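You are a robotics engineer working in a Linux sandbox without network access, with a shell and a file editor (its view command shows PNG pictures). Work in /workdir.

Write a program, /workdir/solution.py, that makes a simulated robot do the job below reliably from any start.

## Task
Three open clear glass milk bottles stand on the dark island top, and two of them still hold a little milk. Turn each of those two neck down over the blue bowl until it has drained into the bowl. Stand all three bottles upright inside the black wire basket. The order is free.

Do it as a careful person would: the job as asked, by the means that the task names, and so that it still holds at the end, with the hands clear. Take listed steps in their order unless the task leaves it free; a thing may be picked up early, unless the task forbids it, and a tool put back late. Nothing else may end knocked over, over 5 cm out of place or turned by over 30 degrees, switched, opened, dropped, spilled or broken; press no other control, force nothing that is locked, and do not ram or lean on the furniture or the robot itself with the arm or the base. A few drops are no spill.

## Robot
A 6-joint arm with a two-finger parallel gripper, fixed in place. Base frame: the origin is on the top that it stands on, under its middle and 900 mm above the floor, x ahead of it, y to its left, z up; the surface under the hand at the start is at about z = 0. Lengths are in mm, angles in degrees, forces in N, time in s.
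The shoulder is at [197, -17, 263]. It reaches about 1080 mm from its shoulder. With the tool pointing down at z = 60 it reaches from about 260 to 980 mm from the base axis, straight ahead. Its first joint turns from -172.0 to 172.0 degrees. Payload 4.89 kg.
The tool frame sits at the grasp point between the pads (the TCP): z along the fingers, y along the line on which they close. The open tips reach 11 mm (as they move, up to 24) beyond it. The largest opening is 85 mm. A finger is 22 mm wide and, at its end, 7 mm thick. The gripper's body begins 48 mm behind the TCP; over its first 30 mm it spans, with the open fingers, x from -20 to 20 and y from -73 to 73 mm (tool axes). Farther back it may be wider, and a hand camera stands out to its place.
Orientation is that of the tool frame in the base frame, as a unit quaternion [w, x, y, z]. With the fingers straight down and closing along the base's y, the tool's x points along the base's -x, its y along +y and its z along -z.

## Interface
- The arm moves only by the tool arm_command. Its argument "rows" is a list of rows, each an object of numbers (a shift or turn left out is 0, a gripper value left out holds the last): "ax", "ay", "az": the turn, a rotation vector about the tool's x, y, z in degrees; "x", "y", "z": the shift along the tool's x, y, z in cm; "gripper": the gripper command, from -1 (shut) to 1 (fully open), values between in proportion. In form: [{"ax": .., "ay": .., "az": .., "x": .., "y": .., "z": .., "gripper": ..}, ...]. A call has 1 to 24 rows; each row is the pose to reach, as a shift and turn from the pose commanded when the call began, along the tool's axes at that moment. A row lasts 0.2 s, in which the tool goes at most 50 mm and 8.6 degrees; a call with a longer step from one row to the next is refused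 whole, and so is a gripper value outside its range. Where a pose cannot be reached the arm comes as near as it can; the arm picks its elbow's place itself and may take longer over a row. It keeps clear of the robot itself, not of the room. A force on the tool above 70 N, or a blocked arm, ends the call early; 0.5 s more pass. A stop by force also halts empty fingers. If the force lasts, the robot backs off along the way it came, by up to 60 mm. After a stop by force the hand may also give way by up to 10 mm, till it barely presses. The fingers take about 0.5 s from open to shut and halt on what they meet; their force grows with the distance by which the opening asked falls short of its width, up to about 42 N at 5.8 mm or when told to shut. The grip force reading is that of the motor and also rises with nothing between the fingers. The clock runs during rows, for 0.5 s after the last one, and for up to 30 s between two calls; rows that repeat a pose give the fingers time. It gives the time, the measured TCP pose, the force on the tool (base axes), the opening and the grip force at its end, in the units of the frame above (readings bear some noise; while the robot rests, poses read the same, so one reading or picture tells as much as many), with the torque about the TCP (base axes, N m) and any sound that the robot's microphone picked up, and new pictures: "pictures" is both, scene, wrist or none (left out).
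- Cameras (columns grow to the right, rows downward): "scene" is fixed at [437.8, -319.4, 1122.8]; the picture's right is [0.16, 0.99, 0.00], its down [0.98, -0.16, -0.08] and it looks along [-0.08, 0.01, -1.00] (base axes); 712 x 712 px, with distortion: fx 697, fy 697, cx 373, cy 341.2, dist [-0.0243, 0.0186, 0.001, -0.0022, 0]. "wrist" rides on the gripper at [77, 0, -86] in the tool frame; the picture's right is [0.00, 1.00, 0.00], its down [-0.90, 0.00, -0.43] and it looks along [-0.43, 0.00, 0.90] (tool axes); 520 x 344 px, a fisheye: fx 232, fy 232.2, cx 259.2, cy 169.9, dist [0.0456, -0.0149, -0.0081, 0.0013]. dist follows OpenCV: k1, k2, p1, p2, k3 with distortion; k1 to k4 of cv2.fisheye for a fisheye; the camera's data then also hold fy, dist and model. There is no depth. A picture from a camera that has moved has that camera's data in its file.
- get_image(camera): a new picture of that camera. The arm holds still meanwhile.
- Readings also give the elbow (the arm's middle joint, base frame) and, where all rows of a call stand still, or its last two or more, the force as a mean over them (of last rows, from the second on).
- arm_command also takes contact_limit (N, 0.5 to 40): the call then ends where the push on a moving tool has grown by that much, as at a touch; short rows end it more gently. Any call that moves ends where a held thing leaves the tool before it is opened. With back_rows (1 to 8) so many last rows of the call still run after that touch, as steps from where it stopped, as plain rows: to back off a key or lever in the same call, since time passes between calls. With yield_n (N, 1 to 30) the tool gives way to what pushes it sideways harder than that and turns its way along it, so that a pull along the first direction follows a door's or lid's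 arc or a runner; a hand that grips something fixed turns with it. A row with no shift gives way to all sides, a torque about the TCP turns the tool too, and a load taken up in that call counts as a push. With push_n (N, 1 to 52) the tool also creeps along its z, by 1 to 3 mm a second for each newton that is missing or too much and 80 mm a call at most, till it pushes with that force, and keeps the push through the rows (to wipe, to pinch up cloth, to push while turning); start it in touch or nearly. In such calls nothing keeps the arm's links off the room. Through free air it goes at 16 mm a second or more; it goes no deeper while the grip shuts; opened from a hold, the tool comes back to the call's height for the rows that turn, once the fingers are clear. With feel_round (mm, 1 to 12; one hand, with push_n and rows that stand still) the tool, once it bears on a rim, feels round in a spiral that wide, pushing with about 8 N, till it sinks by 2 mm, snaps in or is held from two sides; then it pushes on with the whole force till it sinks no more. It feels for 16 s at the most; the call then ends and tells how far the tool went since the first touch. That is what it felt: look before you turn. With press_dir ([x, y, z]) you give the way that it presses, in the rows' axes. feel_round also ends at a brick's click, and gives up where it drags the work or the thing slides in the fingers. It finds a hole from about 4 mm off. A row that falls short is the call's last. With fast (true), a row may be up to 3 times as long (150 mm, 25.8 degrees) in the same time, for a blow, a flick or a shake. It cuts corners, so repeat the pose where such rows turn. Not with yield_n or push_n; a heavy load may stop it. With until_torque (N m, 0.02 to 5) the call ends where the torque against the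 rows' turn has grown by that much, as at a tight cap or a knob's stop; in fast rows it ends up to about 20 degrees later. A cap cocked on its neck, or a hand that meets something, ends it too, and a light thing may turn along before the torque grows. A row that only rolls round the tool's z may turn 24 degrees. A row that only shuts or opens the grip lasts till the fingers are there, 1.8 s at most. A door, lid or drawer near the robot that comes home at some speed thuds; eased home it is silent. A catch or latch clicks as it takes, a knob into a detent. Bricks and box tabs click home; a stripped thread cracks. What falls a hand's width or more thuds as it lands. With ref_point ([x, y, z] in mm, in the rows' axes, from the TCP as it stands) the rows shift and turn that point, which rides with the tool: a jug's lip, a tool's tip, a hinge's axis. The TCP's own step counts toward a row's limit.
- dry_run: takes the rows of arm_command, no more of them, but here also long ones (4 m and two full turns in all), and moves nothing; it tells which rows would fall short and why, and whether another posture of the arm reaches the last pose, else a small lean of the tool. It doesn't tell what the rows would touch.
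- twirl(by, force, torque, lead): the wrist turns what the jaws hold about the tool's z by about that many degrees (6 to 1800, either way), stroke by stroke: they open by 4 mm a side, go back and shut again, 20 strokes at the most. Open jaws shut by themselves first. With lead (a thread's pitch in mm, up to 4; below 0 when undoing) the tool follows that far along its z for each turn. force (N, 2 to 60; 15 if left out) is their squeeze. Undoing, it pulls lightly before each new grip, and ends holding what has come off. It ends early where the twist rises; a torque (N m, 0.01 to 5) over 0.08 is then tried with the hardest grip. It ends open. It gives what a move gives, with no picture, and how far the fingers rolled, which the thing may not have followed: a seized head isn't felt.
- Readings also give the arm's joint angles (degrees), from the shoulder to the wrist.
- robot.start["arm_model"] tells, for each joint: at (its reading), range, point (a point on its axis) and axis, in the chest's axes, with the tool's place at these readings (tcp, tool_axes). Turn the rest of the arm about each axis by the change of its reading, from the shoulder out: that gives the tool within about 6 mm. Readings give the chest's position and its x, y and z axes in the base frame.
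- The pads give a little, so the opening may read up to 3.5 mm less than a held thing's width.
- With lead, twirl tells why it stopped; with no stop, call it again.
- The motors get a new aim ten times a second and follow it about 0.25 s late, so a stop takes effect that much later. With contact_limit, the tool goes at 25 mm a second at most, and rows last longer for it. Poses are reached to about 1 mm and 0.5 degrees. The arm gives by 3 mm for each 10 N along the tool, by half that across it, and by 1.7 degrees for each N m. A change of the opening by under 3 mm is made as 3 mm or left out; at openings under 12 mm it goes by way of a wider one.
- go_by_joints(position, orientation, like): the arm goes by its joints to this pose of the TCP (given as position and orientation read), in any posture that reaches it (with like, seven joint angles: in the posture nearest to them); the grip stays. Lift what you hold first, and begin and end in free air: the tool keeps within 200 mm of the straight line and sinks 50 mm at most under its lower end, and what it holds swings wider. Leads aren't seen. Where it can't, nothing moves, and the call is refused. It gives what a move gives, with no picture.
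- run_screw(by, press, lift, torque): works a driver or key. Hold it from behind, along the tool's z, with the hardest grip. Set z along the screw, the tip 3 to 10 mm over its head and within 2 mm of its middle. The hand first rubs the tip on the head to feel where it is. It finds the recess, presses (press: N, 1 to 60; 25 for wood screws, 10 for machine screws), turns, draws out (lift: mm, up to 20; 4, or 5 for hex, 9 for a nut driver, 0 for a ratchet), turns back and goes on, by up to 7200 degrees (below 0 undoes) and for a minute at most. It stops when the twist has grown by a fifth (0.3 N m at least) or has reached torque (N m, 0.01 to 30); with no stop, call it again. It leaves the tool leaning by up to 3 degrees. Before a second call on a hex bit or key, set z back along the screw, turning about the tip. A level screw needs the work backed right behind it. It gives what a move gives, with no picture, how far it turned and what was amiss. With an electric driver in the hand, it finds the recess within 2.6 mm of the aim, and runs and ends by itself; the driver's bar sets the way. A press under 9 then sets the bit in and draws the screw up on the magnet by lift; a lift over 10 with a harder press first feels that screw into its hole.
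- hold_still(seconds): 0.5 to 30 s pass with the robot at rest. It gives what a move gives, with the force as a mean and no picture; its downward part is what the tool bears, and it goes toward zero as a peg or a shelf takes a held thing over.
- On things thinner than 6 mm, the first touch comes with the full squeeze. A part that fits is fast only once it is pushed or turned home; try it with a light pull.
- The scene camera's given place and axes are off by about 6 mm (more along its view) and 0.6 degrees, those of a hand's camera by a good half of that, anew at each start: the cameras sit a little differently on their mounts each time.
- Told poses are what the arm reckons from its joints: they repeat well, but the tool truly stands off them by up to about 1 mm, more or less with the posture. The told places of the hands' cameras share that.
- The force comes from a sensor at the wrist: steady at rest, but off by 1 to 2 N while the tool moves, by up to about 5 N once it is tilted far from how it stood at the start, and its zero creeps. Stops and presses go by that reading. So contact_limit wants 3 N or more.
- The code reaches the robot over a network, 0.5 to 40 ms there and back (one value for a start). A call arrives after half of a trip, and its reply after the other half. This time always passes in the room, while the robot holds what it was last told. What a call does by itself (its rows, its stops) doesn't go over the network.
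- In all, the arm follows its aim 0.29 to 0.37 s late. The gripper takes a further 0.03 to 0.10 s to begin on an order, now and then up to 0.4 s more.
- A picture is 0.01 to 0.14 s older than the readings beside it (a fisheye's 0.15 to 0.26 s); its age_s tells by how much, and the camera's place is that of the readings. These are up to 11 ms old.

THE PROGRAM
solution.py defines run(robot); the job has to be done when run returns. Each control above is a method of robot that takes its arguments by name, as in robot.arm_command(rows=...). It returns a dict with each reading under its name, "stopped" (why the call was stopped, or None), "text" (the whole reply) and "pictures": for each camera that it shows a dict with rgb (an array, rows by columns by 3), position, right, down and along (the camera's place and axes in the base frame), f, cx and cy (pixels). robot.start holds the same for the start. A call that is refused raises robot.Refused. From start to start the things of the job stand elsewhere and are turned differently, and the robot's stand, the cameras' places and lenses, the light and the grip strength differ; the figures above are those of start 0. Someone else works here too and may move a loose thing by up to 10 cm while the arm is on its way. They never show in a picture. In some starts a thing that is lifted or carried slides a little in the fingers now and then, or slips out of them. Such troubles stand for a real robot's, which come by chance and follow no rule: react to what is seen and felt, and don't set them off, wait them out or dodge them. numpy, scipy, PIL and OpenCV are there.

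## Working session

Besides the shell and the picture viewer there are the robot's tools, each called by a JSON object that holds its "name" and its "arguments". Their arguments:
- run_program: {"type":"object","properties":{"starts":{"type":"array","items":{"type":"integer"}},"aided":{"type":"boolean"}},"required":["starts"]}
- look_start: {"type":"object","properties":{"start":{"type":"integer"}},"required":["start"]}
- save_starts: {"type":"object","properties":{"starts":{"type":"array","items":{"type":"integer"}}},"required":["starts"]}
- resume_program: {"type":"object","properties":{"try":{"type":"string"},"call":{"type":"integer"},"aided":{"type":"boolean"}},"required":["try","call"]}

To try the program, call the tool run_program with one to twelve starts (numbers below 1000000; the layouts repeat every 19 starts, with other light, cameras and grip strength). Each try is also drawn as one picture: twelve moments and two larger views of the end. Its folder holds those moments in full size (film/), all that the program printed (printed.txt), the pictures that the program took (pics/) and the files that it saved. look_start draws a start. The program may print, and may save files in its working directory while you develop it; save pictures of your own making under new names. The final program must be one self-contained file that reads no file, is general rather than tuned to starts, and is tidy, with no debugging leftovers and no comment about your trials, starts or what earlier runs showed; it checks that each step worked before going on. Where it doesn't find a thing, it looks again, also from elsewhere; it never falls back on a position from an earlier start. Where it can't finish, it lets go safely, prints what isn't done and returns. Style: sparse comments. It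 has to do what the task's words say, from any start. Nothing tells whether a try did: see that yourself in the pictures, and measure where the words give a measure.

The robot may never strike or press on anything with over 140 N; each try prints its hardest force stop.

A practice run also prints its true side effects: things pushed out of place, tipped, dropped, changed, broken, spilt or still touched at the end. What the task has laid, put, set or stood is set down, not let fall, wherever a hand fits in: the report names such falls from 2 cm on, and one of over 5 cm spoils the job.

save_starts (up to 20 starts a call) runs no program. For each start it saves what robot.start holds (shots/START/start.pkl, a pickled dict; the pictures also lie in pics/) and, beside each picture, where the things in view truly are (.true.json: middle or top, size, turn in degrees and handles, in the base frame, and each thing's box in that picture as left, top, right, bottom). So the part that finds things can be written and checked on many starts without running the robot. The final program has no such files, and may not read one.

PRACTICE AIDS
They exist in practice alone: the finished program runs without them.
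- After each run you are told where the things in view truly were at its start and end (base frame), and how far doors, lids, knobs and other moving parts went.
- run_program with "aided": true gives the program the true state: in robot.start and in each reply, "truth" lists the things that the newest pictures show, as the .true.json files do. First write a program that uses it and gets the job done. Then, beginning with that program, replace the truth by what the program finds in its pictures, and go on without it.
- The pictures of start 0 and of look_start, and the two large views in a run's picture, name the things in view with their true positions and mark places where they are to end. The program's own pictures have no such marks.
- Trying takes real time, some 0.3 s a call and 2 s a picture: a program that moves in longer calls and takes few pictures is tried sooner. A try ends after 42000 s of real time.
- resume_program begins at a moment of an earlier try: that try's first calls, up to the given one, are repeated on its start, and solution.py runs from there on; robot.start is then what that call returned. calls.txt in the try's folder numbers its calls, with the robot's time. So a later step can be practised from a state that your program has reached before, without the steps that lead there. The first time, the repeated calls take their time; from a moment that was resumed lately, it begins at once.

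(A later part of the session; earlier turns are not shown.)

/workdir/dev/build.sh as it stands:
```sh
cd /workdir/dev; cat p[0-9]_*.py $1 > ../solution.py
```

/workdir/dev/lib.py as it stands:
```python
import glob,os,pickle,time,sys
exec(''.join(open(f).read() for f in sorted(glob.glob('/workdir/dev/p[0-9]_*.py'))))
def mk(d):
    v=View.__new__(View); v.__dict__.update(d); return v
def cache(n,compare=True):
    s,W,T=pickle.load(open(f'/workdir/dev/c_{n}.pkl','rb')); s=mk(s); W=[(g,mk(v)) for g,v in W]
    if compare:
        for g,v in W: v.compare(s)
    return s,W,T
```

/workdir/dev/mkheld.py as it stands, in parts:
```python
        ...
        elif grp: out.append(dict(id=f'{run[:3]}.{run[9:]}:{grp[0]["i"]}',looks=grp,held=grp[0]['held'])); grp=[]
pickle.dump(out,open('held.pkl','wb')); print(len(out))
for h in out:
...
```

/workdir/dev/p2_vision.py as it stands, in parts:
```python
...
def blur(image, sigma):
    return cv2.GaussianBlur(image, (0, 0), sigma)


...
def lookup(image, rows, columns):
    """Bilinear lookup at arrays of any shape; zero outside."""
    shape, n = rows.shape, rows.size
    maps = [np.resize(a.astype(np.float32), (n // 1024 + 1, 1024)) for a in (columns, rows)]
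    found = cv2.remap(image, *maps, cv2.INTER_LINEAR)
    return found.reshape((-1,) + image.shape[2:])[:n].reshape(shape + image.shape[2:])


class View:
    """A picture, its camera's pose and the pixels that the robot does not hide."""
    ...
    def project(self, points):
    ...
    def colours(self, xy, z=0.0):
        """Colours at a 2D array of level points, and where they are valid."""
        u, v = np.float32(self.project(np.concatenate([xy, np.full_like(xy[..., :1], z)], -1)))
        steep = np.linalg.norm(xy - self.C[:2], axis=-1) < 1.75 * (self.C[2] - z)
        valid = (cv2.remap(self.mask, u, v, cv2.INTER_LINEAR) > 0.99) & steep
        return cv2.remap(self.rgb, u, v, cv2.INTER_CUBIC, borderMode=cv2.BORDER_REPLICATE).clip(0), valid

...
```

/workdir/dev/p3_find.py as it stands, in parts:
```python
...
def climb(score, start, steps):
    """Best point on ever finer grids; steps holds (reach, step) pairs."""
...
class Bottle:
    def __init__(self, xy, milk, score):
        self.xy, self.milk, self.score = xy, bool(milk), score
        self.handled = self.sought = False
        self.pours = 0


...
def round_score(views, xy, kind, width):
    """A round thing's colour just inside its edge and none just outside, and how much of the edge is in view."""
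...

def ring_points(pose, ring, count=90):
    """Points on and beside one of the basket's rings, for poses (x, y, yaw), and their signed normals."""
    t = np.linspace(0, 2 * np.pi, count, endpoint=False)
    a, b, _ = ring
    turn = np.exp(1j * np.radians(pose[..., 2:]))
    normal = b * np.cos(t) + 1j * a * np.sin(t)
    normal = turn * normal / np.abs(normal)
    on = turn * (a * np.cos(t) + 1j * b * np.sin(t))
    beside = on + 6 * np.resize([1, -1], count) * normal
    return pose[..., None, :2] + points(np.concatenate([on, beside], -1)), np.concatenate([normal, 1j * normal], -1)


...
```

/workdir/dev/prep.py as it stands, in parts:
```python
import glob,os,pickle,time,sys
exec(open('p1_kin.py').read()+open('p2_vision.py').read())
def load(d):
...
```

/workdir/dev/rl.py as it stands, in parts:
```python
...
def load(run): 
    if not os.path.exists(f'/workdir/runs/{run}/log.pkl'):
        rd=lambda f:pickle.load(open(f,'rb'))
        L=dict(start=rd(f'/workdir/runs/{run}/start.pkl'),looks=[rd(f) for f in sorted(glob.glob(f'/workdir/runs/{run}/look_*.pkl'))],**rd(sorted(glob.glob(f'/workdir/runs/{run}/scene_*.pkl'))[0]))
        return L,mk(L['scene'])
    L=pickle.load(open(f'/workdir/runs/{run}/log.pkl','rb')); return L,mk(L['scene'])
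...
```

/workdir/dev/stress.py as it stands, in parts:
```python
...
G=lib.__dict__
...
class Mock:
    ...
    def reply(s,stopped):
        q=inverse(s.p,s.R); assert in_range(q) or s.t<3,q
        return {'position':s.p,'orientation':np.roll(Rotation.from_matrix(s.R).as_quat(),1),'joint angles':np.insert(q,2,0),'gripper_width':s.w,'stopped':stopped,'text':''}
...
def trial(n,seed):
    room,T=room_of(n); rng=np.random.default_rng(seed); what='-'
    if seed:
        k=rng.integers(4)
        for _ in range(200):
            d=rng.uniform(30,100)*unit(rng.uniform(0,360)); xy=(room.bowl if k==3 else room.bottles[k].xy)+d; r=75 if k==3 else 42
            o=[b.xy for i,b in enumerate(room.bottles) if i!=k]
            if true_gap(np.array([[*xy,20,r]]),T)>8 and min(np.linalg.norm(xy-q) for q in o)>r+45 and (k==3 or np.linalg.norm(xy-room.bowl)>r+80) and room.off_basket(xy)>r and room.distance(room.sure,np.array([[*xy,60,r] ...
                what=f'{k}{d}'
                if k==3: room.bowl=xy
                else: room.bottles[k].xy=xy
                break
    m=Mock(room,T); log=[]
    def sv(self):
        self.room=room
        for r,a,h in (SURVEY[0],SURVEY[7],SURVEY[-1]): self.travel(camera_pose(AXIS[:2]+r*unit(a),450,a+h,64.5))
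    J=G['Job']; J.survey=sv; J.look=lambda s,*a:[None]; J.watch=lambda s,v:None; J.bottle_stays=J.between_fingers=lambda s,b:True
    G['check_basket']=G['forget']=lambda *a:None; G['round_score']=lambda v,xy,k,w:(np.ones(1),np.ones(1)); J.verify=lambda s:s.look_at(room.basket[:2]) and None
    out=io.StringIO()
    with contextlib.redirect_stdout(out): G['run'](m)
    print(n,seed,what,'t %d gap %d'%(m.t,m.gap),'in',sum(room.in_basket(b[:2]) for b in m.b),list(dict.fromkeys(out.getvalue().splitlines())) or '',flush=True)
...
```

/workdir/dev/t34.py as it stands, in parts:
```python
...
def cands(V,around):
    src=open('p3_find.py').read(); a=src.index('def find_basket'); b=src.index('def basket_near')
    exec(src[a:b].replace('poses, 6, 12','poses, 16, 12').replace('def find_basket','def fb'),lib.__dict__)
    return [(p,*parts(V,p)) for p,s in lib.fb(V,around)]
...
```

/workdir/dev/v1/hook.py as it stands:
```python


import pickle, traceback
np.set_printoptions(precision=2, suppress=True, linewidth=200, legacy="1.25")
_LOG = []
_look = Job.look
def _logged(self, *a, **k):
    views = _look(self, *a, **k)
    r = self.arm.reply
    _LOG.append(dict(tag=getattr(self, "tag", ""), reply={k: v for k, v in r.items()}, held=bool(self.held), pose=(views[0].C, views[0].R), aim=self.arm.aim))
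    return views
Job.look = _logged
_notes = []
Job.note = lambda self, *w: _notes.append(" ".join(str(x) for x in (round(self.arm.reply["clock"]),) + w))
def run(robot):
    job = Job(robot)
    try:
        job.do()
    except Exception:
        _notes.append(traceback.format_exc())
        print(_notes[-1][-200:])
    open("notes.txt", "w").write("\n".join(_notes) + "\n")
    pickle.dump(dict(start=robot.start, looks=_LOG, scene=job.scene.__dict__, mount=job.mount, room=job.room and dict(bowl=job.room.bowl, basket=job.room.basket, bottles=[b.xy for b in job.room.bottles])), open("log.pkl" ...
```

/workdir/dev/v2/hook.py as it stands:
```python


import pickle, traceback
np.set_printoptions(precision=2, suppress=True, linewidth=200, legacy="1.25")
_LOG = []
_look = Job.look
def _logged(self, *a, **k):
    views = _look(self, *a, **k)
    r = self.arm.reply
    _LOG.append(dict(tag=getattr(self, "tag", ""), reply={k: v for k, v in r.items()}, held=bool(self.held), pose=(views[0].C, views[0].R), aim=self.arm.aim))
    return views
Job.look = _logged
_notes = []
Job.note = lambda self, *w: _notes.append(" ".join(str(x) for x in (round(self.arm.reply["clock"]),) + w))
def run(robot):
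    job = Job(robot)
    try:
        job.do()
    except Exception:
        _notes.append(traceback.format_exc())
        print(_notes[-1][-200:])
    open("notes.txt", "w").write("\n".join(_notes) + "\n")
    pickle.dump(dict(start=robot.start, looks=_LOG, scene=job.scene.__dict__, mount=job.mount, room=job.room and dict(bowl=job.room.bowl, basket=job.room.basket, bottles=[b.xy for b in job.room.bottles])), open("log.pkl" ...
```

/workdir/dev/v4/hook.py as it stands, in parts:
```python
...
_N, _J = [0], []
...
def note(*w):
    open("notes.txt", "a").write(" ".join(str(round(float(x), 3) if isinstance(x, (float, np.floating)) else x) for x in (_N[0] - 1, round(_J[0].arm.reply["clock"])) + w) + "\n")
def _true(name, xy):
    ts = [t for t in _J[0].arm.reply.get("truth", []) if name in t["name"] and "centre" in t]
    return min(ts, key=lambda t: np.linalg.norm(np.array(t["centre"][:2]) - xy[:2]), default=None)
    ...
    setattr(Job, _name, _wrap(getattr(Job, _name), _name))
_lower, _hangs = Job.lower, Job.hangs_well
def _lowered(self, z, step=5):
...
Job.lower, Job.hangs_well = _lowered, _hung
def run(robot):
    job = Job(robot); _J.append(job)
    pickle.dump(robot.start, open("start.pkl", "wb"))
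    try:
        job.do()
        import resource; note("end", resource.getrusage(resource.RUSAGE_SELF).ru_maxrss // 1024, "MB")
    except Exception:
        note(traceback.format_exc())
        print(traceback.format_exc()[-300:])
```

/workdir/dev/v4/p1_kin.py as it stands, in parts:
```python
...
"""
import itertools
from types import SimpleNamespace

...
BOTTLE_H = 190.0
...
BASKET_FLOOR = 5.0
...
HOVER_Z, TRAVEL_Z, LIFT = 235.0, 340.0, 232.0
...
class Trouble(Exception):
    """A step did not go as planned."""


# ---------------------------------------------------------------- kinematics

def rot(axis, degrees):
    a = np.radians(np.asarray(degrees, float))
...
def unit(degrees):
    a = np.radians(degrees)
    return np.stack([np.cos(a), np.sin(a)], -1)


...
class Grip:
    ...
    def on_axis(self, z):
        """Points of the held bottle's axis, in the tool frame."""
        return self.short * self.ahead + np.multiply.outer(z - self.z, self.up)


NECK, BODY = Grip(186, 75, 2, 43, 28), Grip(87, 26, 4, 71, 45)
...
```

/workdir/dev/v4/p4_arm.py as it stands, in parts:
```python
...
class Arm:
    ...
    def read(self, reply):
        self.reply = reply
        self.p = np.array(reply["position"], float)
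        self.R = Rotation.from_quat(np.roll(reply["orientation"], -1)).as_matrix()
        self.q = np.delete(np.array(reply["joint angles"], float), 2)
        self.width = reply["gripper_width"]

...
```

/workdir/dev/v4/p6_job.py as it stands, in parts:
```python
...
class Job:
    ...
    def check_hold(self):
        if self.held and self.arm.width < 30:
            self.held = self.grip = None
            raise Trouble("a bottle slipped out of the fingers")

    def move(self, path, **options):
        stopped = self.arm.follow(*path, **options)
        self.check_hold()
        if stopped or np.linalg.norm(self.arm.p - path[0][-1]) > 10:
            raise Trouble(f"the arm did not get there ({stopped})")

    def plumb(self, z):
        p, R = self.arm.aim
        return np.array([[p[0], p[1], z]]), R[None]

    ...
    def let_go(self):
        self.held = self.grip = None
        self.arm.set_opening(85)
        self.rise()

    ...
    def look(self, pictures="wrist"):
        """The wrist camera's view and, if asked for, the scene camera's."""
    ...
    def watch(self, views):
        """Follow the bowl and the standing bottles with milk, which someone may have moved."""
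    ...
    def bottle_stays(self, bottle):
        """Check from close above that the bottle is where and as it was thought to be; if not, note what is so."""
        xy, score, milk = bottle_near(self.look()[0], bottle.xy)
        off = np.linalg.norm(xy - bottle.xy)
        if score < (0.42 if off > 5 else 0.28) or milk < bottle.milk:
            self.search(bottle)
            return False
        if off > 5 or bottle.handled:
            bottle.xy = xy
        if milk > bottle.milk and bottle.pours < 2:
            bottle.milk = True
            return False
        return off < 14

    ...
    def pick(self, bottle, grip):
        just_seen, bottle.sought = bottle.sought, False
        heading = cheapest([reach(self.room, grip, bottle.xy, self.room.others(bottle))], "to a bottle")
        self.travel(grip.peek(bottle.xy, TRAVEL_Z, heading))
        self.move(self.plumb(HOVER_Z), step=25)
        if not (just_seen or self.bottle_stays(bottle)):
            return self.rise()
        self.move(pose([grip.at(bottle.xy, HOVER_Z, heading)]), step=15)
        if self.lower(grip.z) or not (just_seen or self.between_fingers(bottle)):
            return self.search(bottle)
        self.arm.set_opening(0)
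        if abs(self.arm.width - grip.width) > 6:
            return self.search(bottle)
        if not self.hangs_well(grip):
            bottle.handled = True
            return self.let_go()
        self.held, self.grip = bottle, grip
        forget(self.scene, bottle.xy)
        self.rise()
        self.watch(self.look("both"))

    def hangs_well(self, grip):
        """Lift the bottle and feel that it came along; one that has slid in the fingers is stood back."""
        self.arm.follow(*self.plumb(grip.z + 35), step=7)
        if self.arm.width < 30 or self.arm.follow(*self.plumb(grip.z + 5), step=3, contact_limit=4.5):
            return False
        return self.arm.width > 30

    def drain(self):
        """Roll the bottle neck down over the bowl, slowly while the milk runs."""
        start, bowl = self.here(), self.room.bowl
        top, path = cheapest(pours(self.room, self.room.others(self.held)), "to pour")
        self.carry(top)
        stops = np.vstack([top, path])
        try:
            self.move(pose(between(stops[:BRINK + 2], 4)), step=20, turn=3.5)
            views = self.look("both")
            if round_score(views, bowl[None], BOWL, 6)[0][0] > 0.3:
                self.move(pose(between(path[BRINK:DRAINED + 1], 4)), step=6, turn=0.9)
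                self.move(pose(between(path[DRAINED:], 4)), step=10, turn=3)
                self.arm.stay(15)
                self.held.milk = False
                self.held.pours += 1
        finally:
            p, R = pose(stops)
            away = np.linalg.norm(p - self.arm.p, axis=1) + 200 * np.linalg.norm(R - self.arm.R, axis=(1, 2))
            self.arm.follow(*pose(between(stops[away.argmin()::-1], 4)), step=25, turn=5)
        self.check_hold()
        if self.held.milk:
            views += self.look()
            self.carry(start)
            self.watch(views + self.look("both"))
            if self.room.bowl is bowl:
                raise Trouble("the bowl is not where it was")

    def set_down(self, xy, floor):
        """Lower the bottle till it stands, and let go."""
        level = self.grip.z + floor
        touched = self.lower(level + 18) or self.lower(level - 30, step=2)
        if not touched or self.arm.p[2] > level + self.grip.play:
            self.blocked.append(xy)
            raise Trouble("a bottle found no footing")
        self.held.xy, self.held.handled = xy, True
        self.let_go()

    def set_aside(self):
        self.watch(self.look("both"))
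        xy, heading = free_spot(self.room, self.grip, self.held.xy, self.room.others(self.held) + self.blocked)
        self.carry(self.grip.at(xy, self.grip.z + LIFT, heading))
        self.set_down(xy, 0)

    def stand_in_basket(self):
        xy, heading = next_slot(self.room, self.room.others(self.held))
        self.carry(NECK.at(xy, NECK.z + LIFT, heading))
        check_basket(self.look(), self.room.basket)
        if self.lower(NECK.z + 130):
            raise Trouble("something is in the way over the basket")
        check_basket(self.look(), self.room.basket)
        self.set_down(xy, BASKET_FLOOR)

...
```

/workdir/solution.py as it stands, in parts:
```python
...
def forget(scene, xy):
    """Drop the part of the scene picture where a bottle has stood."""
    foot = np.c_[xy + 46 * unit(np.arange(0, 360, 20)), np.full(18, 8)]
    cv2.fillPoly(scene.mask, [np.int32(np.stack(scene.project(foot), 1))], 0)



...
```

```bash
cd /workdir/dev; cat > t41.py <<'E'
from rl import *
H=[h for h in pickle.load(open('held.pkl','rb')) if h['held']=='neck' and len(h['looks'])>=3]
ims=[]
for h in H[::4][:16]+[h for h in H if h['id'] in('017.51:28','015.6:21')]:
    S=np.stack([l['pic']['rgb'] for l in h['looks']]).astype(np.float32)
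    im=S.min(0)[125:295,190:330]; im=np.uint8(255*np.clip(im/110,0,1)**.8); im=cv2.resize(im,None,fx=1.9,fy=1.9,interpolation=cv2.INTER_CUBIC)
    cv2.putText(im,h['id'],(4,14),0,.5,(0,255,0),1); ims.append(im)
ims+=[0*ims[0]]*(18-len(ims))
cv2.imwrite('a.png',np.vstack([np.hstack(ims[i:i+6]) for i in range(0,18,6)])[...,::-1])
E
python t41.py
```

```text
(no output)
```

View /workdir/dev/a.png

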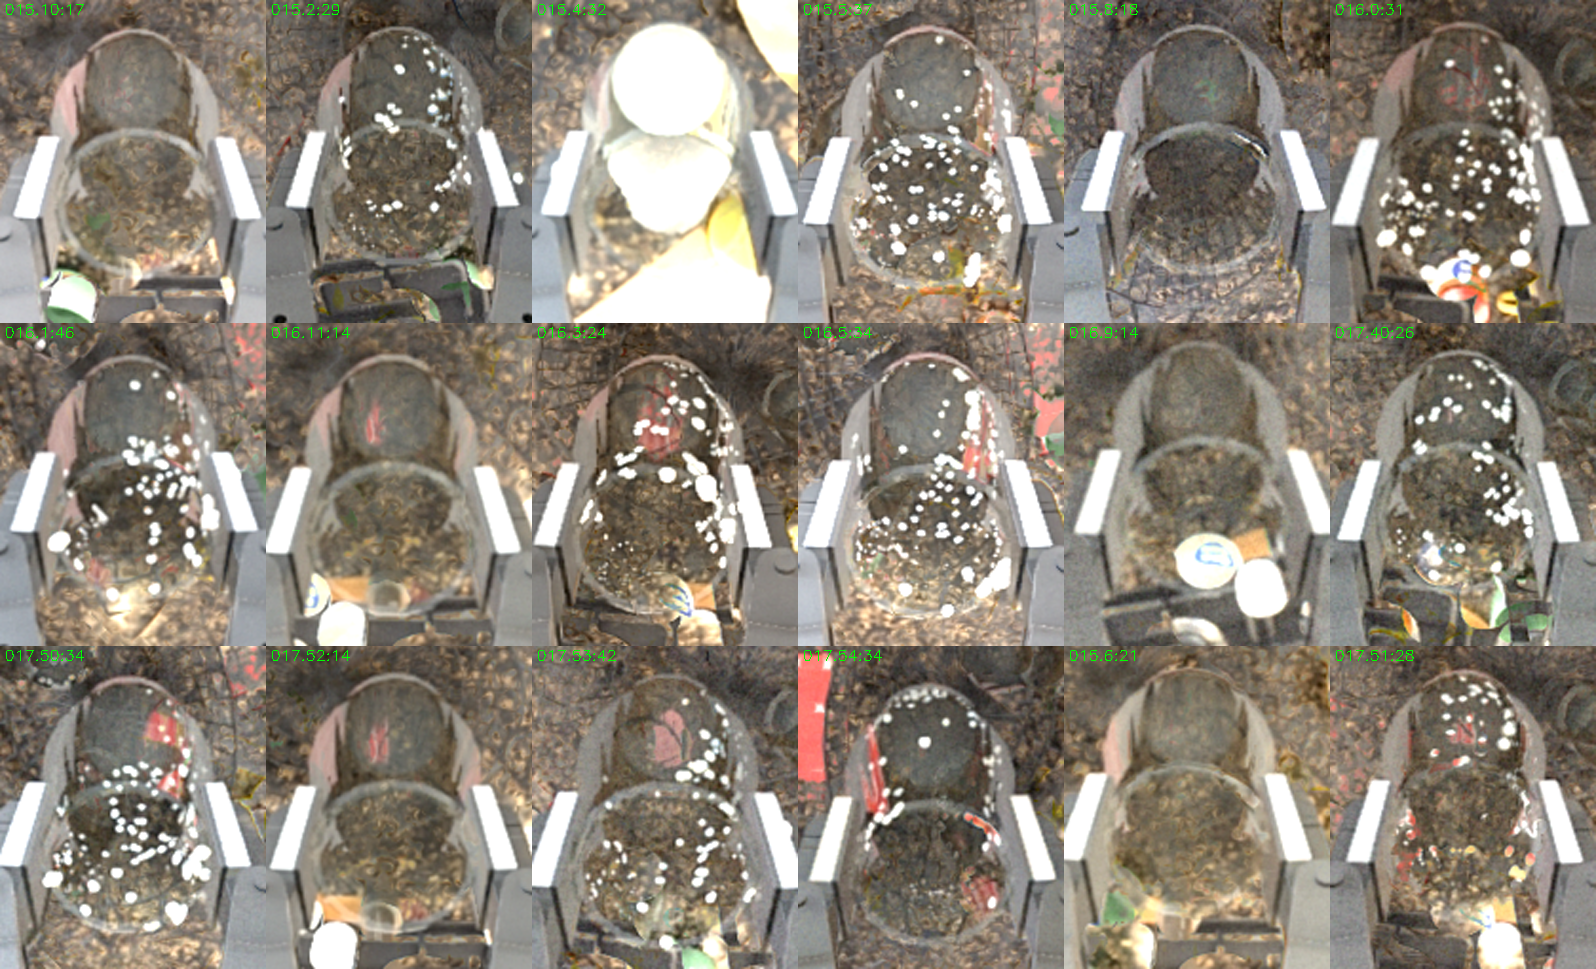

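```bash
cd /workdir/dev; cat > t42.py <<'E'
from rl import *
H=pickle.load(open('held.pkl','rb'))
known={'017.51:28':[0,14,14]}
def mkview(ls):
    l=ls[-1]; v=View(l['pic'],l['q'],{'neck':NECK,'body':BODY}[l['held']]); v.C,v.R=l['pose']
    v.rgb=np.min([np.float32(k['pic']['rgb']) for k in ls],0); return v,l['p'],l['R']
def sample(v,img,P):
    u,w=np.float32(v.project(P)); return lookup(img,w,u),lookup(v.mask,w,u)>.99
def ring(v,p,R,c,r=20.6,d=2.0,z=189,clip=.2,mode='min',ch=(0,0,1),sig=.6):
    g=NECK; I=np.log(blur(v.rgb@np.float32(ch),sig)+10)
    centre=p+R@g.on_axis(np.array(float(z)))
    ahead=R@g.ahead; side=R[:,1]
    C=centre+np.outer(c[:,1],ahead)+np.outer(c[:,2],side)-np.outer(c[:,0],[0,0,1])
    n=np.c_[unit(np.arange(0,360,4)),np.zeros(90)]
    (a,va),(b,vb),(e,ve)=(sample(v,I,C[:,None]+(r+k)*n) for k in(0,-d,d))
    x=a-np.maximum(b,e) if mode=='min' else a-(b+e)/2
    ok=va&vb&ve
    return (np.clip(x,-clip,clip)*ok).sum(-1)/(ok.sum(-1)+10)/clip
if __name__=='__main__':
    sets=[]
    for h in H:
        if h['held']!='neck': continue
        ls=h['looks']; ds=[l['d'][0] if l['d'] is not None else known.get(h['id'],[0]*9)[k] for k,l in enumerate(ls)]
        grp=[l for l,d in zip(ls,ds) if abs(d-ds[-1])<2]
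        if ls[-1]['tag']=='set_aside': continue
        sets.append((h['id'],ds[-1],len(grp),*mkview(grp[-3:])))
    def ev(show=False,**k):
        E=[];S=[]
        for id,d,n,v,p,R in sets:
            c,s=climb(lambda c:ring(v,p,R,c,**k),np.array([12.,0,0]),[((16,4,1.5),(1.5,1,.75))])
            E.append(c[0]-d);S.append(s)
            if show and (abs(E[-1])>3.5 or d>3): print('   ',id,n,'true %.1f'%d,c,'%.2f'%s)
        E=np.array(E); print(k,'n',len(E),'med %.1f'%np.median(E),'mad %.1f'%np.median(abs(E-np.median(E))),'bad',(abs(E-np.median(E))>5).sum(),'score %.2f min %.2f'%(np.median(S),min(S)),flush=True)
    ev(True)
    for r in (19.6,20.1,21.1): ev(r=r)
    ev(mode='mean'); ev(mode='mean',clip=.1); ev(clip=.1); ev(d=1.5); ev(d=2.6); ev(ch=(.3,.4,.3)); ev(ch=(-.5,0,1.5))
E
timeout 550 python t42.py
```

```text
    015.2:27 1 true 11.0 [12.5 -1.   0.8] 0.09
    015.2:40 1 true 6.3 [11.  -4.   0.8] 0.21
    015.6:17 1 true 14.5 [15.5 -1.   0.8] 0.18
    015.6:19 1 true 24.6 [26.   0.   1.5] 0.19
    015.6:21 2 true 7.7 [ 6.5 -2.   1.5] 0.54
    015.6:33 2 true 7.2 [ 8.  -1.   0.8] 0.31
    015.8:34 4 true 0.7 [ 5.  -2.   1.5] 0.04
    015.8:46 2 true 6.0 [ 8.  -1.   1.5] 0.17
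    016.11:24 2 true 4.0 [ 5.  -2.   1.5] 0.29
    017.40:26 3 true 0.0 [ 6.5 -4.   0.8] 0.06
    017.51:28 2 true 14.0 [8. 0. 0.] 0.29
{} n 69 med 0.4 mad 1.4 bad 2 score 0.25 min 0.03
{'r': 19.6} n 69 med -4.0 mad 0.3 bad 3 score 0.25 min 0.03
{'r': 20.1} n 69 med -2.5 mad 1.5 bad 3 score 0.26 min 0.03
{'r': 21.1} n 69 med 2.1 mad 1.4 bad 2 score 0.24 min -0.08
{'mode': 'mean'} n 69 med 0.5 mad 1.5 bad 0 score 0.56 min 0.34
{'mode': 'mean', 'clip': 0.1} n 69 med 0.5 mad 1.5 bad 0 score 0.60 min 0.37
{'clip': 0.1} n 69 med 0.5 mad 1.5 bad 3 score 0.29 min 0.04
{'d': 1.5} n 69 med 0.5 mad 1.5 bad 4 score 0.14 min -0.07
{'d': 2.6} n 69 med 0.5 mad 1.5 bad 1 score 0.34 min 0.05
{'ch': (0.3, 0.4, 0.3)} n 69 med 0.5 mad 1.5 bad 3 score 0.20 min -0.03
{'ch': (-0.5, 0, 1.5)} n 69 med -1.0 mad 1.7 bad 6 score nan min 0.08/workdir/dev/t42.py:10: RuntimeWarning: invalid value encountered in log
  g=NECK; I=np.log(blur(v.rgb@np.float32(ch),sig)+10)
```

```bash
cd /workdir/dev; cat > t43.py <<'E'
from t42 import *
def slides(h): return [l['d'][0] if l['d'] is not None else known.get(h['id'],[0]*9)[k] for k,l in enumerate(h['looks'])]
S1=[];S2=[]
for h in H:
    if h['held']!='neck' or h['looks'][-1]['tag']=='set_aside': continue
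    ls=h['looks']; ds=slides(h)
    for k,(l,d) in enumerate(zip(ls,ds)):
        if l['tag']=='pick' or d>3: S1.append((h['id']+'+%d'%k,d,*mkview([l])))
        if k and abs(d-ds[k-1])<2 and ls[k-1]['tag']=='pick': S2.append((h['id']+'+%d'%k,d,*mkview(ls[k-1:k+1])))
def ev(sets,show=False,**k):
    E=[];S=[]
    for id,d,v,p,R in sets:
        c,s=climb(lambda c:ring(v,p,R,c,**k),np.array([12.,0,0]),[((16,4,1.5),(1,1,.75))])
        E.append(c[0]-d);S.append(s)
        if show and (abs(E[-1])>3.5 or d>3): print('   ',id,'true %.1f'%d,c,'%.2f'%s)
    E=np.array(E); print(k,'n',len(E),'pct',np.percentile(E,[0,5,50,95,100]),'bad',(abs(E-np.median(E))>5).sum(),'score %.2f min %.2f'%(np.median(S),min(S)),flush=True)
for sets in (S1,S2):
    ev(sets,True,mode='mean',r=20.5,clip=.15)
    for d in (1.2,1.5,2.5): ev(sets,mode='mean',r=20.5,clip=.15,d=d)
    ev(sets,mode='mean',r=20.5,clip=.15,d=1.5,sig=.1); ev(sets,mode='mean',r=20.5,clip=.15,d=1.5,ch=(.1,.3,.6))
E
cat > t44.py <<'E'
from t42 import *
for h in H:
    if h['held']!='body': continue
    out=[]
    for l in h['looks']:
        if l['tag']!='pick': continue
        v,p,R=mkview([l]); c=p+R@BODY.on_axis(np.array(16.)); res=[]
        for s in np.arange(-12,44,2.):
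            xy,sc=climb(lambda k:round_score([v],k,(whiter,35,c[2]-s),1.2)[0],c[:2],[(12,1),(1,.5)]); res.append((sc,s,(xy-c[:2])@(R@BODY.ahead)[:2]))
        sc,s,a=max(res); out.append('true %s got %.0f ahead %.1f sc %.2f'%(None if l['d'] is None else l['d'][[0,3]],s,a,sc))
    print(h['id'],*out,sep=' | ',flush=True)
E
(timeout 550 python t44.py > o1.txt 2>&1 &); timeout 550 python t43.py; cat o1.txt
```

```text
    015.2:17+1 true -0.4 [14. -3.  0.] 0.45
    015.2:27+0 true 11.0 [11.  0.  0.] 0.49
    015.2:40+3 true 6.3 [10.  -4.   0.8] 0.55
    015.4:17+1 true 0.2 [12.  -4.   0.8] 0.39
    015.4:27+0 true 0.3 [ 6.  -4.  -0.8] 0.51
    015.4:41+0 true 0.8 [-4.   2.  -1.5] 0.43
    015.4:41+1 true 0.1 [ 4.  -2.   0.8] 0.43
    015.6:17+0 true 14.5 [16.  -1.   0.8] 0.55
    015.6:19+0 true 24.6 [25.   1.   1.5] 0.64
    015.6:21+2 true 7.2 [ 7.  -2.   1.5] 0.67
    015.6:21+3 true 7.7 [ 7.  -2.   1.5] 0.79
    015.6:33+2 true 6.7 [ 7.  -1.   0.8] 0.68
    015.6:33+3 true 7.2 [ 9.  -1.   0.8] 0.74
    015.8:46+2 true 6.4 [ 8.  -1.   1.5] 0.53
    015.8:46+3 true 6.0 [8.  0.  0.8] 0.56
    016.1:36+0 true 0.2 [ 6.  -4.   0.8] 0.39
    016.10:14+0 true 0.1 [11.  -3.   1.5] 0.34
    016.10:24+0 true -0.5 [11.  -3.   1.5] 0.39
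    016.10:34+0 true 0.7 [-4.  -3.  -0.8] 0.33
    016.11:24+1 true 4.0 [ 5.  -2.   1.5] 0.49
    016.11:24+2 true 4.0 [ 6.  -2.   1.5] 0.55
    016.7:34+0 true -0.7 [ 3.  -1.   1.5] 0.47
    016.9:24+0 true 0.2 [ 4.  -2.   1.5] 0.41
    017.40:16+0 true 0.0 [12.  -4.   0.8] 0.40
    017.40:26+0 true 0.0 [ 7. -4.  0.] 0.46
    017.51:28+1 true 14.0 [8.  0.  0.8] 0.54
    017.51:28+2 true 14.0 [9. 0. 0.] 0.62
{'mode': 'mean', 'r': 20.5, 'clip': 0.15} n 98 pct [-6.  -2.5  0.4  7.6 14.4] bad 12 score 0.49 min 0.30
{'mode': 'mean', 'r': 20.5, 'clip': 0.15, 'd': 1.2} n 98 pct [-7.  -2.3  0.1  8.  18. ] bad 11 score 0.41 min 0.26
{'mode': 'mean', 'r': 20.5, 'clip': 0.15, 'd': 1.5} n 98 pct [-6.  -2.1  0.3 11.1 18. ] bad 14 score 0.44 min 0.30
{'mode': 'mean', 'r': 20.5, 'clip': 0.15, 'd': 2.5} n 98 pct [-6.  -2.7  0.8 12.  24.3] bad 10 score 0.52 min 0.33
{'mode': 'mean', 'r': 20.5, 'clip': 0.15, 'd': 1.5, 'sig': 0.1} n 98 pct [-7.  -2.5  0.3  7.4 18. ] bad 11 score 0.46 min 0.31
{'mode': 'mean', 'r': 20.5, 'clip': 0.15, 'd': 1.5, 'ch': (0.1, 0.3, 0.6)} n 98 pct [-7.  -2.1  0.3 11.8 18. ] bad 17 score 0.42 min 0.26
    015.2:40+2 true -0.5 [ 4.  -4.   1.5] 0.50
    015.4:17+2 true 1.6 [12. -4.  0.] 0.42
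    016.9:14+1 true -0.3 [18.  -4.   0.8] 0.46
    017.52:14+1 true 0.0 [12. -4.  0.] 0.51
    017.53:52+1 true 0.0 [-4.   2.   1.5] 0.50
    017.55:14+1 true 0.0 [ 8.  -2.   1.5] 0.38
{'mode': 'mean', 'r': 20.5, 'clip': 0.15} n 79 pct [-4.  -3.   0.   4.9 18.3] bad 4 score 0.52 min 0.37
{'mode': 'mean', 'r': 20.5, 'clip': 0.15, 'd': 1.2} n 79 pct [-4.  -3.  -0.1  4.9  7. ] bad 4 score 0.44 min 0.32
{'mode': 'mean', 'r': 20.5, 'clip': 0.15, 'd': 1.5} n 79 pct [-3.6 -3.   0.   4.1 17.3] bad 4 score 0.48 min 0.35
{'mode': 'mean', 'r': 20.5, 'clip': 0.15, 'd': 2.5} n 79 pct [-3.6 -2.   0.2  4.1 18.3] bad 3 score 0.58 min 0.36
{'mode': 'mean', 'r': 20.5, 'clip': 0.15, 'd': 1.5, 'sig': 0.1} n 79 pct [-4.  -3.  -0.1  3.   6. ] bad 1 score 0.49 min 0.36
{'mode': 'mean', 'r': 20.5, 'clip': 0.15, 'd': 1.5, 'ch': (0.1, 0.3, 0.6)} n 79 pct [-4.1 -3.3  0.   6.4 17.3] bad 6 score 0.45 min 0.30
015.10:22 | true [1.1 1. ] got 2 ahead -0.2 sc 0.75 | true [1.2 1. ] got 2 ahead -0.6 sc 0.75
015.10:32 | true [0.5 0. ] got 2 ahead -0.1 sc 0.77 | true [0.3 0. ] got 2 ahead -0.3 sc 0.75
015.2:22 | true [0.3 0. ] got 2 ahead -0.1 sc 0.69 | true [0.3 0. ] got 2 ahead -1.1 sc 0.67
015.2:34 | true [-0.1  0. ] got 4 ahead -0.3 sc 0.71 | true [0.6 0. ] got 4 ahead -0.5 sc 0.72
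015.4:22 | true [-0.2  0. ] got 0 ahead -1.1 sc 0.73 | true [0.6 0. ] got 0 ahead -1.1 sc 0.72
015.4:36 | true [0.3 0. ] got 0 ahead -0.4 sc 0.72 | true [0.7 0. ] got 0 ahead -0.4 sc 0.68
015.5:22 | true [1.2 0. ] got 2 ahead 0.4 sc 0.73 | true [0.3 0. ] got 4 ahead 0.5 sc 0.66
015.5:32 | true [-0.3  0. ] got 2 ahead 0.3 sc 0.74 | true [0.3 0. ] got 2 ahead 0.7 sc 0.71
015.6:26 | true [31.5  0. ] got 34 ahead 1.1 sc 0.73
015.6:28 | true [-0.1  0. ] got 2 ahead 0.0 sc 0.73 | true [0.2 0. ] got 4 ahead 0.1 sc 0.70
015.6:38 | true [0.4 0. ] got 0 ahead -0.1 sc 0.73 | true [0.7 0. ] got 0 ahead -0.3 sc 0.68
015.8:23 | true [27.6  1. ] got 30 ahead -1.1 sc 0.71
015.8:25 | true [10.4  0. ] got 10 ahead 1.6 sc 0.76
015.8:27 | true [26.7  0. ] got 28 ahead 2.0 sc 0.77
015.8:29 | true [-0.3  0. ] got 0 ahead -0.8 sc 0.76 | true [0.2 0. ] got 0 ahead -1.3 sc 0.75
015.8:39 | true [21.8  1. ] got 22 ahead 0.4 sc 0.71
015.8:41 | true [0.8 0. ] got 2 ahead -0.1 sc 0.74 | true [0.1 0. ] got 2 ahead -1.1 sc 0.73
016.0:21 | true [-0.1  0. ] got 2 ahead 10.3 sc 0.65
016.0:36 | true [1.6 0. ] got 4 ahead 0.3 sc 0.70
016.1:19 | true [0.9 0. ] got 2 ahead 1.2 sc 0.72
016.1:41 | true [0.7 0. ] got 0 ahead -1.7 sc 0.70
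016.10:19 | true [-0.1  0. ] got 0 ahead -0.6 sc 0.73
016.10:29 | true [-0.1  0. ] got 2 ahead 1.1 sc 0.76
016.11:19 | true [-0.6  0. ] got 0 ahead 0.1 sc 0.67
016.11:29 | true [1. 0.] got 2 ahead 0.4 sc 0.67
016.3:19 | true [0. 0.] got 4 ahead -0.2 sc 0.61
016.3:29 | true [0.3 0. ] got 0 ahead -1.8 sc 0.72
016.5:19 | true [0. 0.] got 4 ahead 0.5 sc 0.75
016.5:29 | true [-0.2  0. ] got 2 ahead 1.5 sc 0.72
016.7:19 | true [0.2 0. ] got 4 ahead -1.4 sc 0.75
016.7:29 | true [0.3 0. ] got 2 ahead -0.4 sc 0.75
016.9:19 | true [0.6 0. ] got 0 ahead -1.7 sc 0.66
016.9:29 | true [-0.4  0. ] got 0 ahead -1.0 sc 0.67
017.40:21 | true None got 2 ahead 1.7 sc 0.71
017.40:31 | true None got 2 ahead -0.2 sc 0.71
017.50:19 | true None got 0 ahead 0.5 sc 0.66
017.50:29 | true None got 2 ahead -0.7 sc 0.69
017.51:21 | true None got 0 ahead 0.7 sc 0.76
017.51:33 | true None got 2 ahead -0.7 sc 0.69
017.52:19 | true None got 2 ahead 0.5 sc 0.75
017.52:29 | true None got 0 ahead 0.1 sc 0.75
017.53:19 | true None got 2 ahead -0.6 sc 0.73
017.53:47 | true None got 2 ahead -0.1 sc 0.74
017.54:19 | true None got 4 ahead -0.1 sc 0.75
017.54:29 | true None got 0 ahead 0.4 sc 0.70
017.55:19 | true None got 2 ahead -0.6 sc 0.74
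017.55:29 | true None got 2 ahead 1.7 sc 0.77
017.56:19 | true None got 2 ahead -0.9 sc 0.74
017.56:31 | true None got 0 ahead 0.3 sc 0.75
```

```bash
cd /workdir/dev; python - <<'E'
s=open('p2_vision.py').read()
s=s.replace("np.concatenate([xy, np.full_like(xy[..., :1], z)], -1)))","np.dstack([xy, np.zeros_like(xy[..., 0]) + z])))")
open('p2_vision.py','w').write(s)
s=open('p3_find.py').read()
s=s.replace('''def ring_points(pose''','''def mouth_score(view, centres):
    """A light ring where a bottle's mouth would be."""
    ring = unit(np.arange(0, 360, 4))
    rgb, valid = zip(*(view.colours(centres[:, None, :2] + r * ring, centres[:, 2:]) for r in (18.7, 20.5, 22.3)))
    inside, on, outside = np.log(np.array(rgb)[..., 2] + 10)
    valid = np.all(valid, 0)
    return (np.clip((2 * on - inside - outside) / 0.3, -1, 1) * valid).sum(-1) / (valid.sum(-1) + 10)


def slide(views, grip, foot):
    """How far a held bottle has slid down from foot; the views' darkest values show it without its background."""
    view = copy.copy(views[-1])
    view.rgb = np.min([view.rgb for view in views], 0)

    def score(c):
        if grip is BODY:
            return round_score([view], c[:, :2], (whiter, 35, c[:, 2:] + 14), 1.2)[0]
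        return mouth_score(view, c + (0, 0, BOTTLE_H - 1)) - 0.008 * ((c - foot)[:, :2] ** 2).sum(1)

    span = (12, 12, 26) if grip is BODY else (3.5, 3.5, 16)
    return foot[2] - climb(score, foot - (0, 0, span[2] - 4), [(span, np.divide(span, (6, 6, 13))), (1, 0.5)])[0][2]


def ring_points(pose''')
open('p3_find.py','w').write(s)
s=open('p1_kin.py').read()
s=s.replace("import itertools\n","import copy\nimport itertools\n")
open('p1_kin.py','w').write(s)
E
cat > t45.py <<'E'
from rl import *
import time
H=pickle.load(open('held.pkl','rb')); known={'017.51:28':[0,14,14]}
def vw(l):
    v=View(l['pic'],l['q'],{'neck':NECK,'body':BODY}[l['held']]); v.C,v.R=l['pose']; return v
E={}
for h in H:
    g={'neck':NECK,'body':BODY}[h['held']]; ls=[l for l in h['looks'] if g is NECK or l['tag']=='pick']
    ds=[l['d'][0] if l['d'] is not None else known.get(h['id'],[0]*9)[k] for k,l in enumerate(ls)]
    for n in (1,2,3):
        for k in range(n-1,len(ls)):
            if np.ptp(ds[k-n+1:k+1])>2 or (ls[k-n+1]['tag']!='pick' and ds[k]<3): continue
            l=ls[k]; t0=time.process_time(); got=slide([vw(l) for l in ls[k-n+1:k+1]],g,l['p']+l['R']@g.on_axis(np.array(0.)))
            E.setdefault((h['held'],n),[]).append(got-ds[k])
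            if abs(got-ds[k])>4.5 or ds[k]>9: print(h['id'],h['held'],n,k,'true %.1f got %.1f'%(ds[k],got),'%.2fs'%(time.process_time()-t0))
for k,e in E.items(): print(k,len(e),np.percentile(e,[0,5,50,95,100]))
E
timeout 560 python t45.py
```

```text
015.2:27 neck 1 0 true 11.0 got 10.8 0.12s
015.6:17 neck 1 0 true 14.5 got 16.7 0.14s
015.6:19 neck 1 0 true 24.6 got 23.6 0.14s
015.6:26 body 1 0 true 31.5 got 31.0 0.07s
015.8:23 body 1 0 true 27.6 got 25.0 0.07s
015.8:25 body 1 0 true 10.4 got 9.0 0.06s
015.8:27 body 1 0 true 26.7 got 25.0 0.06s
015.8:39 body 1 0 true 21.8 got 21.0 0.07s
016.0:31 neck 1 0 true -0.8 got 10.3 0.11s
016.10:34 neck 1 0 true 0.7 got 24.3 0.14s
016.7:34 neck 2 1 true -0.2 got 5.8 0.13s
016.7:34 neck 3 2 true -0.2 got 9.5 0.14s
017.40:26 neck 2 1 true 0.0 got 5.8 0.13s
017.40:26 neck 3 2 true 0.0 got 18.9 0.14s
017.51:28 neck 1 1 true 14.0 got 7.1 0.12s
017.51:28 neck 1 2 true 14.0 got 7.1 0.12s
017.51:28 neck 2 2 true 14.0 got 8.1 0.14s
017.51:40 neck 1 0 true 0.0 got 14.5 0.12s
('neck', 1) 100 [-6.9 -2.8 -0.3  2.6 23.6]
('neck', 2) 86 [-5.9 -3.4 -0.6  1.9  6.1]
('neck', 3) 76 [-4.  -2.8 -0.5  1.8 18.9]
('body', 1) 61 [-3.7 -3.3 -0.8  1.5  3. ]
('body', 2) 12 [-3.7 -3.7 -0.2  1.   1.2]
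```

```bash
cd /workdir/dev; cat > t46.py <<'E'
from rl import *
H={h['id']:h for h in pickle.load(open('held.pkl','rb'))}
def vw(l):
    v=View(l['pic'],l['q'],{'neck':NECK,'body':BODY}[l['held']]); v.C,v.R=l['pose']; return v
rows=[]
for id in sys.argv[1:]:
    ls=H[id]['looks']; V=[vw(l) for l in ls]; l=ls[-1]; foot=l['p']+l['R']@NECK.on_axis(np.array(0.)); v=copy.copy(V[-1]); v.rgb=np.min([k.rgb for k in V],0)
    ims=[]
    for im,mark in [(k.rgb,0) for k in V[:2]]+[(v.rgb,0),(v.rgb,1)]:
        im=np.uint8(255*np.clip(im[125:295,190:330]/130,0,1)**.8); im=cv2.resize(im,None,fx=2.8,fy=2.8,interpolation=cv2.INTER_CUBIC)
        if mark:
            u,w=v.project(np.c_[foot[:2]+20.5*unit(np.arange(0,360,10)),np.full(36,foot[2]+189)])
            for a,b in zip(u,w): cv2.circle(im,(int((a-190+.5)*2.8),int((b-125+.5)*2.8)),1,(255,0,0),-1)
        ims.append(im)
    print(id,[l['d'] for l in ls],[climb(lambda c:mouth_score(v,c),foot+(0,0,189-s),[((5,5,1),.5)])[1].round(2) for s in range(-2,24,2)])
    rows.append(np.hstack(ims))
cv2.imwrite('a.png',np.vstack(rows)[...,::-1])
E
python t46.py 016.7:34 017.40:26
```

```text
016.7:34 [array([-0.7,  0. ,  0.4,  1. ]), array([-0.2,  0.6,  0.5,  1. ]), array([-0.2,  0.6, -0.3,  1. ])] [0.5, 0.45, 0.45, 0.42, 0.42, 0.44, 0.42, 0.35, 0.31, 0.34, 0.34, 0.34, 0.32]
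017.40:26 [None, None, None] [0.42, 0.38, 0.38, 0.44, 0.49, 0.49, 0.42, 0.25, 0.28, 0.37, 0.42, 0.42, 0.45]
```

View /workdir/dev/a.png

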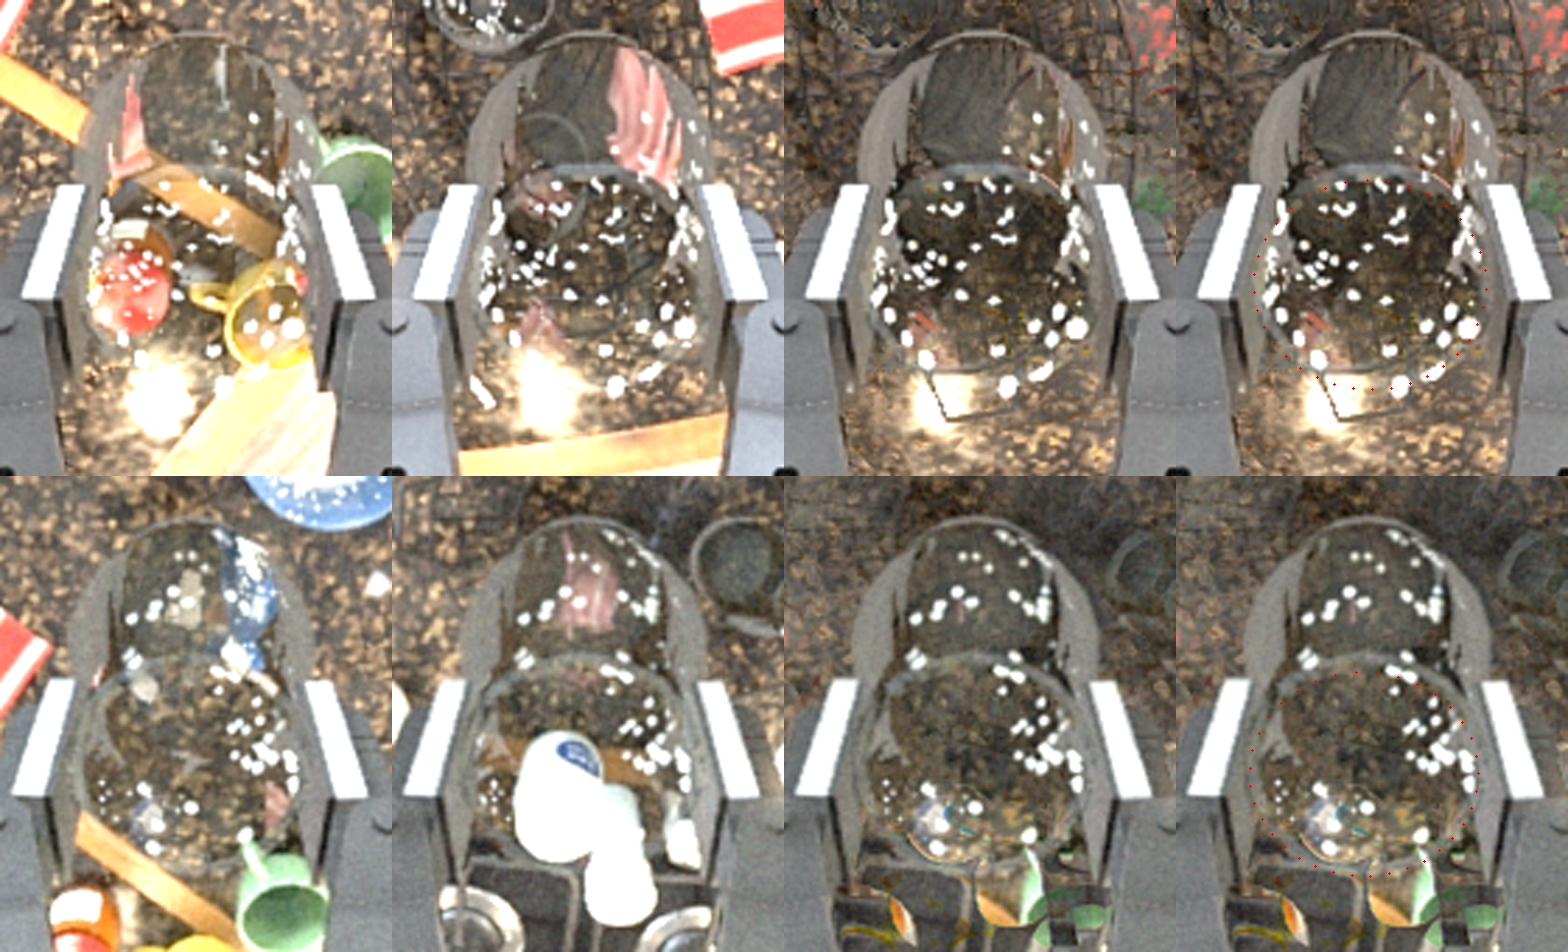

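```bash
cd /workdir/dev; python - <<'E'
s=open('p6_job.py').read()
a=s.index("        if not self.hangs_well(grip):"); b=s.index("    def drain(self):")
s=s[:a]+'''        self.held, self.grip, bottle.handled = bottle, grip, True
        try:
            slid = self.lift()
        except Slipped:
            return self.let_go()
        if slid and bottle.regrips < 5:
            bottle.regrips += 1
            return self.set_down(bottle.xy, 0, LIFT)
        forget(self.scene, bottle.xy)
        self.watch(self.look("both"))

    def lift(self):
        """Lift the bottle to carrying height; tells whether it is seen or felt to have slid in the fingers."""
        grip, views = self.grip, []
        for z in (LIFT - 100, LIFT - 50, LIFT):
            self.move(self.plumb(grip.z + z), step=15)
            views += self.look()
        return slide(views, grip, self.arm.p + self.arm.R @ grip.on_axis(0)) > 9 or abs(self.arm.width - grip.width) > 6

'''+s[b:]
s=s.replace('raise Trouble("a bottle slipped out of the fingers")','raise Slipped("a bottle slipped out of the fingers")')
s=s.replace('''    def set_down(self, xy, floor):
        """Lower the bottle till it stands, and let go."""''','''    def set_down(self, xy, floor, play):
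        """Lower the bottle till it stands, at most play higher than expected, and let go."""''')
s=s.replace("level + self.grip.play:","level + play:").replace("self.set_down(xy, 0)","self.set_down(xy, 0, self.grip.play)").replace("self.set_down(xy, BASKET_FLOOR)","self.set_down(xy, BASKET_FLOOR, NECK.play)")
s=s.replace("self.held.xy, self.held.handled = xy, True","self.held.xy = xy")
s=s.replace("if score < (0.42 if off > 5 else 0.28) or","if score < (0.42 if off > 5 else 0.22) or")
open('p6_job.py','w').write(s)
s=open('p3_find.py').read()
s=s.replace("self.pours = 0","self.pours = self.regrips = 0")
s=s.replace(" - 0.008 * ((c - foot)[:, :2] ** 2).sum(1)"," - (c - foot) ** 2 @ (0.008, 0.008, 0.0001)")
open('p3_find.py','w').write(s)
s=open('p1_kin.py').read()
s=s.replace('''    """A step did not go as planned."""
''','''    """A step did not go as planned."""


class Slipped(Trouble):
    """The fingers have lost their bottle."""
''')
open('p1_kin.py','w').write(s)
s=open('hook.py').read()
a=s.index("_lower, _hangs = "); b=s.index("def run(robot):")
s=s[:a]+'''_lower, _slide, _lift = Job.lower, slide, Job.lift
_HIGH, _seen = globals().get("_HIGH"), set()
def _lowered(self, z, step=5):
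    f = sys._getframe(1); caller = f.f_code.co_name
    if _HIGH and caller == "pick" and (id(f.f_locals["bottle"]), z) not in _seen:
        _seen.add((id(f.f_locals["bottle"]), z))
        up = np.random.default_rng(int(abs(self.arm.p[0]) * 10)).choice(_HIGH[z < 150]); note("HIGH", up); z += up
    got = _lower(self, z, step)
    if got: note("touch", caller, self.arm.p[2] - (self.grip.z if self.grip else z), self.arm.width, self.arm.reply["ft_force"], self.arm.reply["stopped"][:17])
    return got
def slide(views, grip, foot):
    got = _slide(views, grip, foot); t = _true("bottle", foot)
    note("slide", got, "single", [round(float(_slide([v], grip, foot))) for v in views], _J[0].arm.width, t and ("true", round(float(foot[2] + 95 - t["centre"][2]), 1), t["tilt"]))
    return got
def _lifted(self):
    try: return _lift(self)
    except Slipped:
        note("SLIPPED", self.arm.p, self.arm.reply["text"][:400].replace("\\n", " ")); raise
Job.lower, Job.lift = _lowered, _lifted
'''+s[b:]
open('hook.py','w').write(s)
open('high.py','w').write("\n_HIGH = {False: (0, 10, 13, 16, 20), True: (0, 0, 14, 25)}\n")
s=open('stress.py').read()
s=s.replace("G['check_basket']=G['forget']=lambda *a:None;","G['check_basket']=G['forget']=lambda *a:None; G['slide']=lambda *a:0;")
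open('stress.py','w').write(s)
E
timeout 300 python t45.py | tail -14; python stress.py 0 1 21; sh build.sh "high.py hook.py"; python -c "import ast;ast.parse(open('../solution.py').read())"; grep -c "_HIGH" ../solution.py
```

```text
015.8:39 body 1 0 true 21.8 got 21.0 0.07s
016.0:31 neck 1 0 true -0.8 got 10.3 0.14s
016.10:34 neck 1 0 true 0.7 got -4.5 0.11s
016.7:34 neck 2 1 true -0.2 got 5.8 0.12s
016.7:34 neck 3 2 true -0.2 got 9.5 0.13s
017.40:26 neck 3 2 true 0.0 got 6.3 0.12s
017.51:28 neck 1 1 true 14.0 got 7.1 0.13s
017.51:28 neck 1 2 true 14.0 got 7.1 0.13s
017.51:28 neck 2 2 true 14.0 got 8.1 0.14s
('neck', 1) 100 [-6.9 -3.6 -0.3  2.2 11.1]
('neck', 2) 86 [-5.9 -3.4 -0.6  1.7  6.1]
('neck', 3) 76 [-4.  -2.8 -0.5  1.8  9.7]
('body', 1) 61 [-3.7 -3.3 -0.8  1.5  3. ]
('body', 2) 12 [-3.7 -3.7 -0.2  1.   1.2]
21 0 - t 258 gap 30 in 3 
4
```

```bash
cd /workdir/dev; python - <<'E'
s=open('hook.py').read()
s=s.replace("    job = Job(robot); _J.append(job)\n","    global _HIGH\n    if min(abs(robot.start['position'][1] - y) for y in (384.7, -407, -271.1)) > 3: _HIGH = None\n    job = Job(robot); _J.append(job)\n")
open('hook.py','w').write(s)
E
sh build.sh "high.py hook.py"; python -c "import ast;ast.parse(open('../solution.py').read())"
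```

```text
(no output)
```

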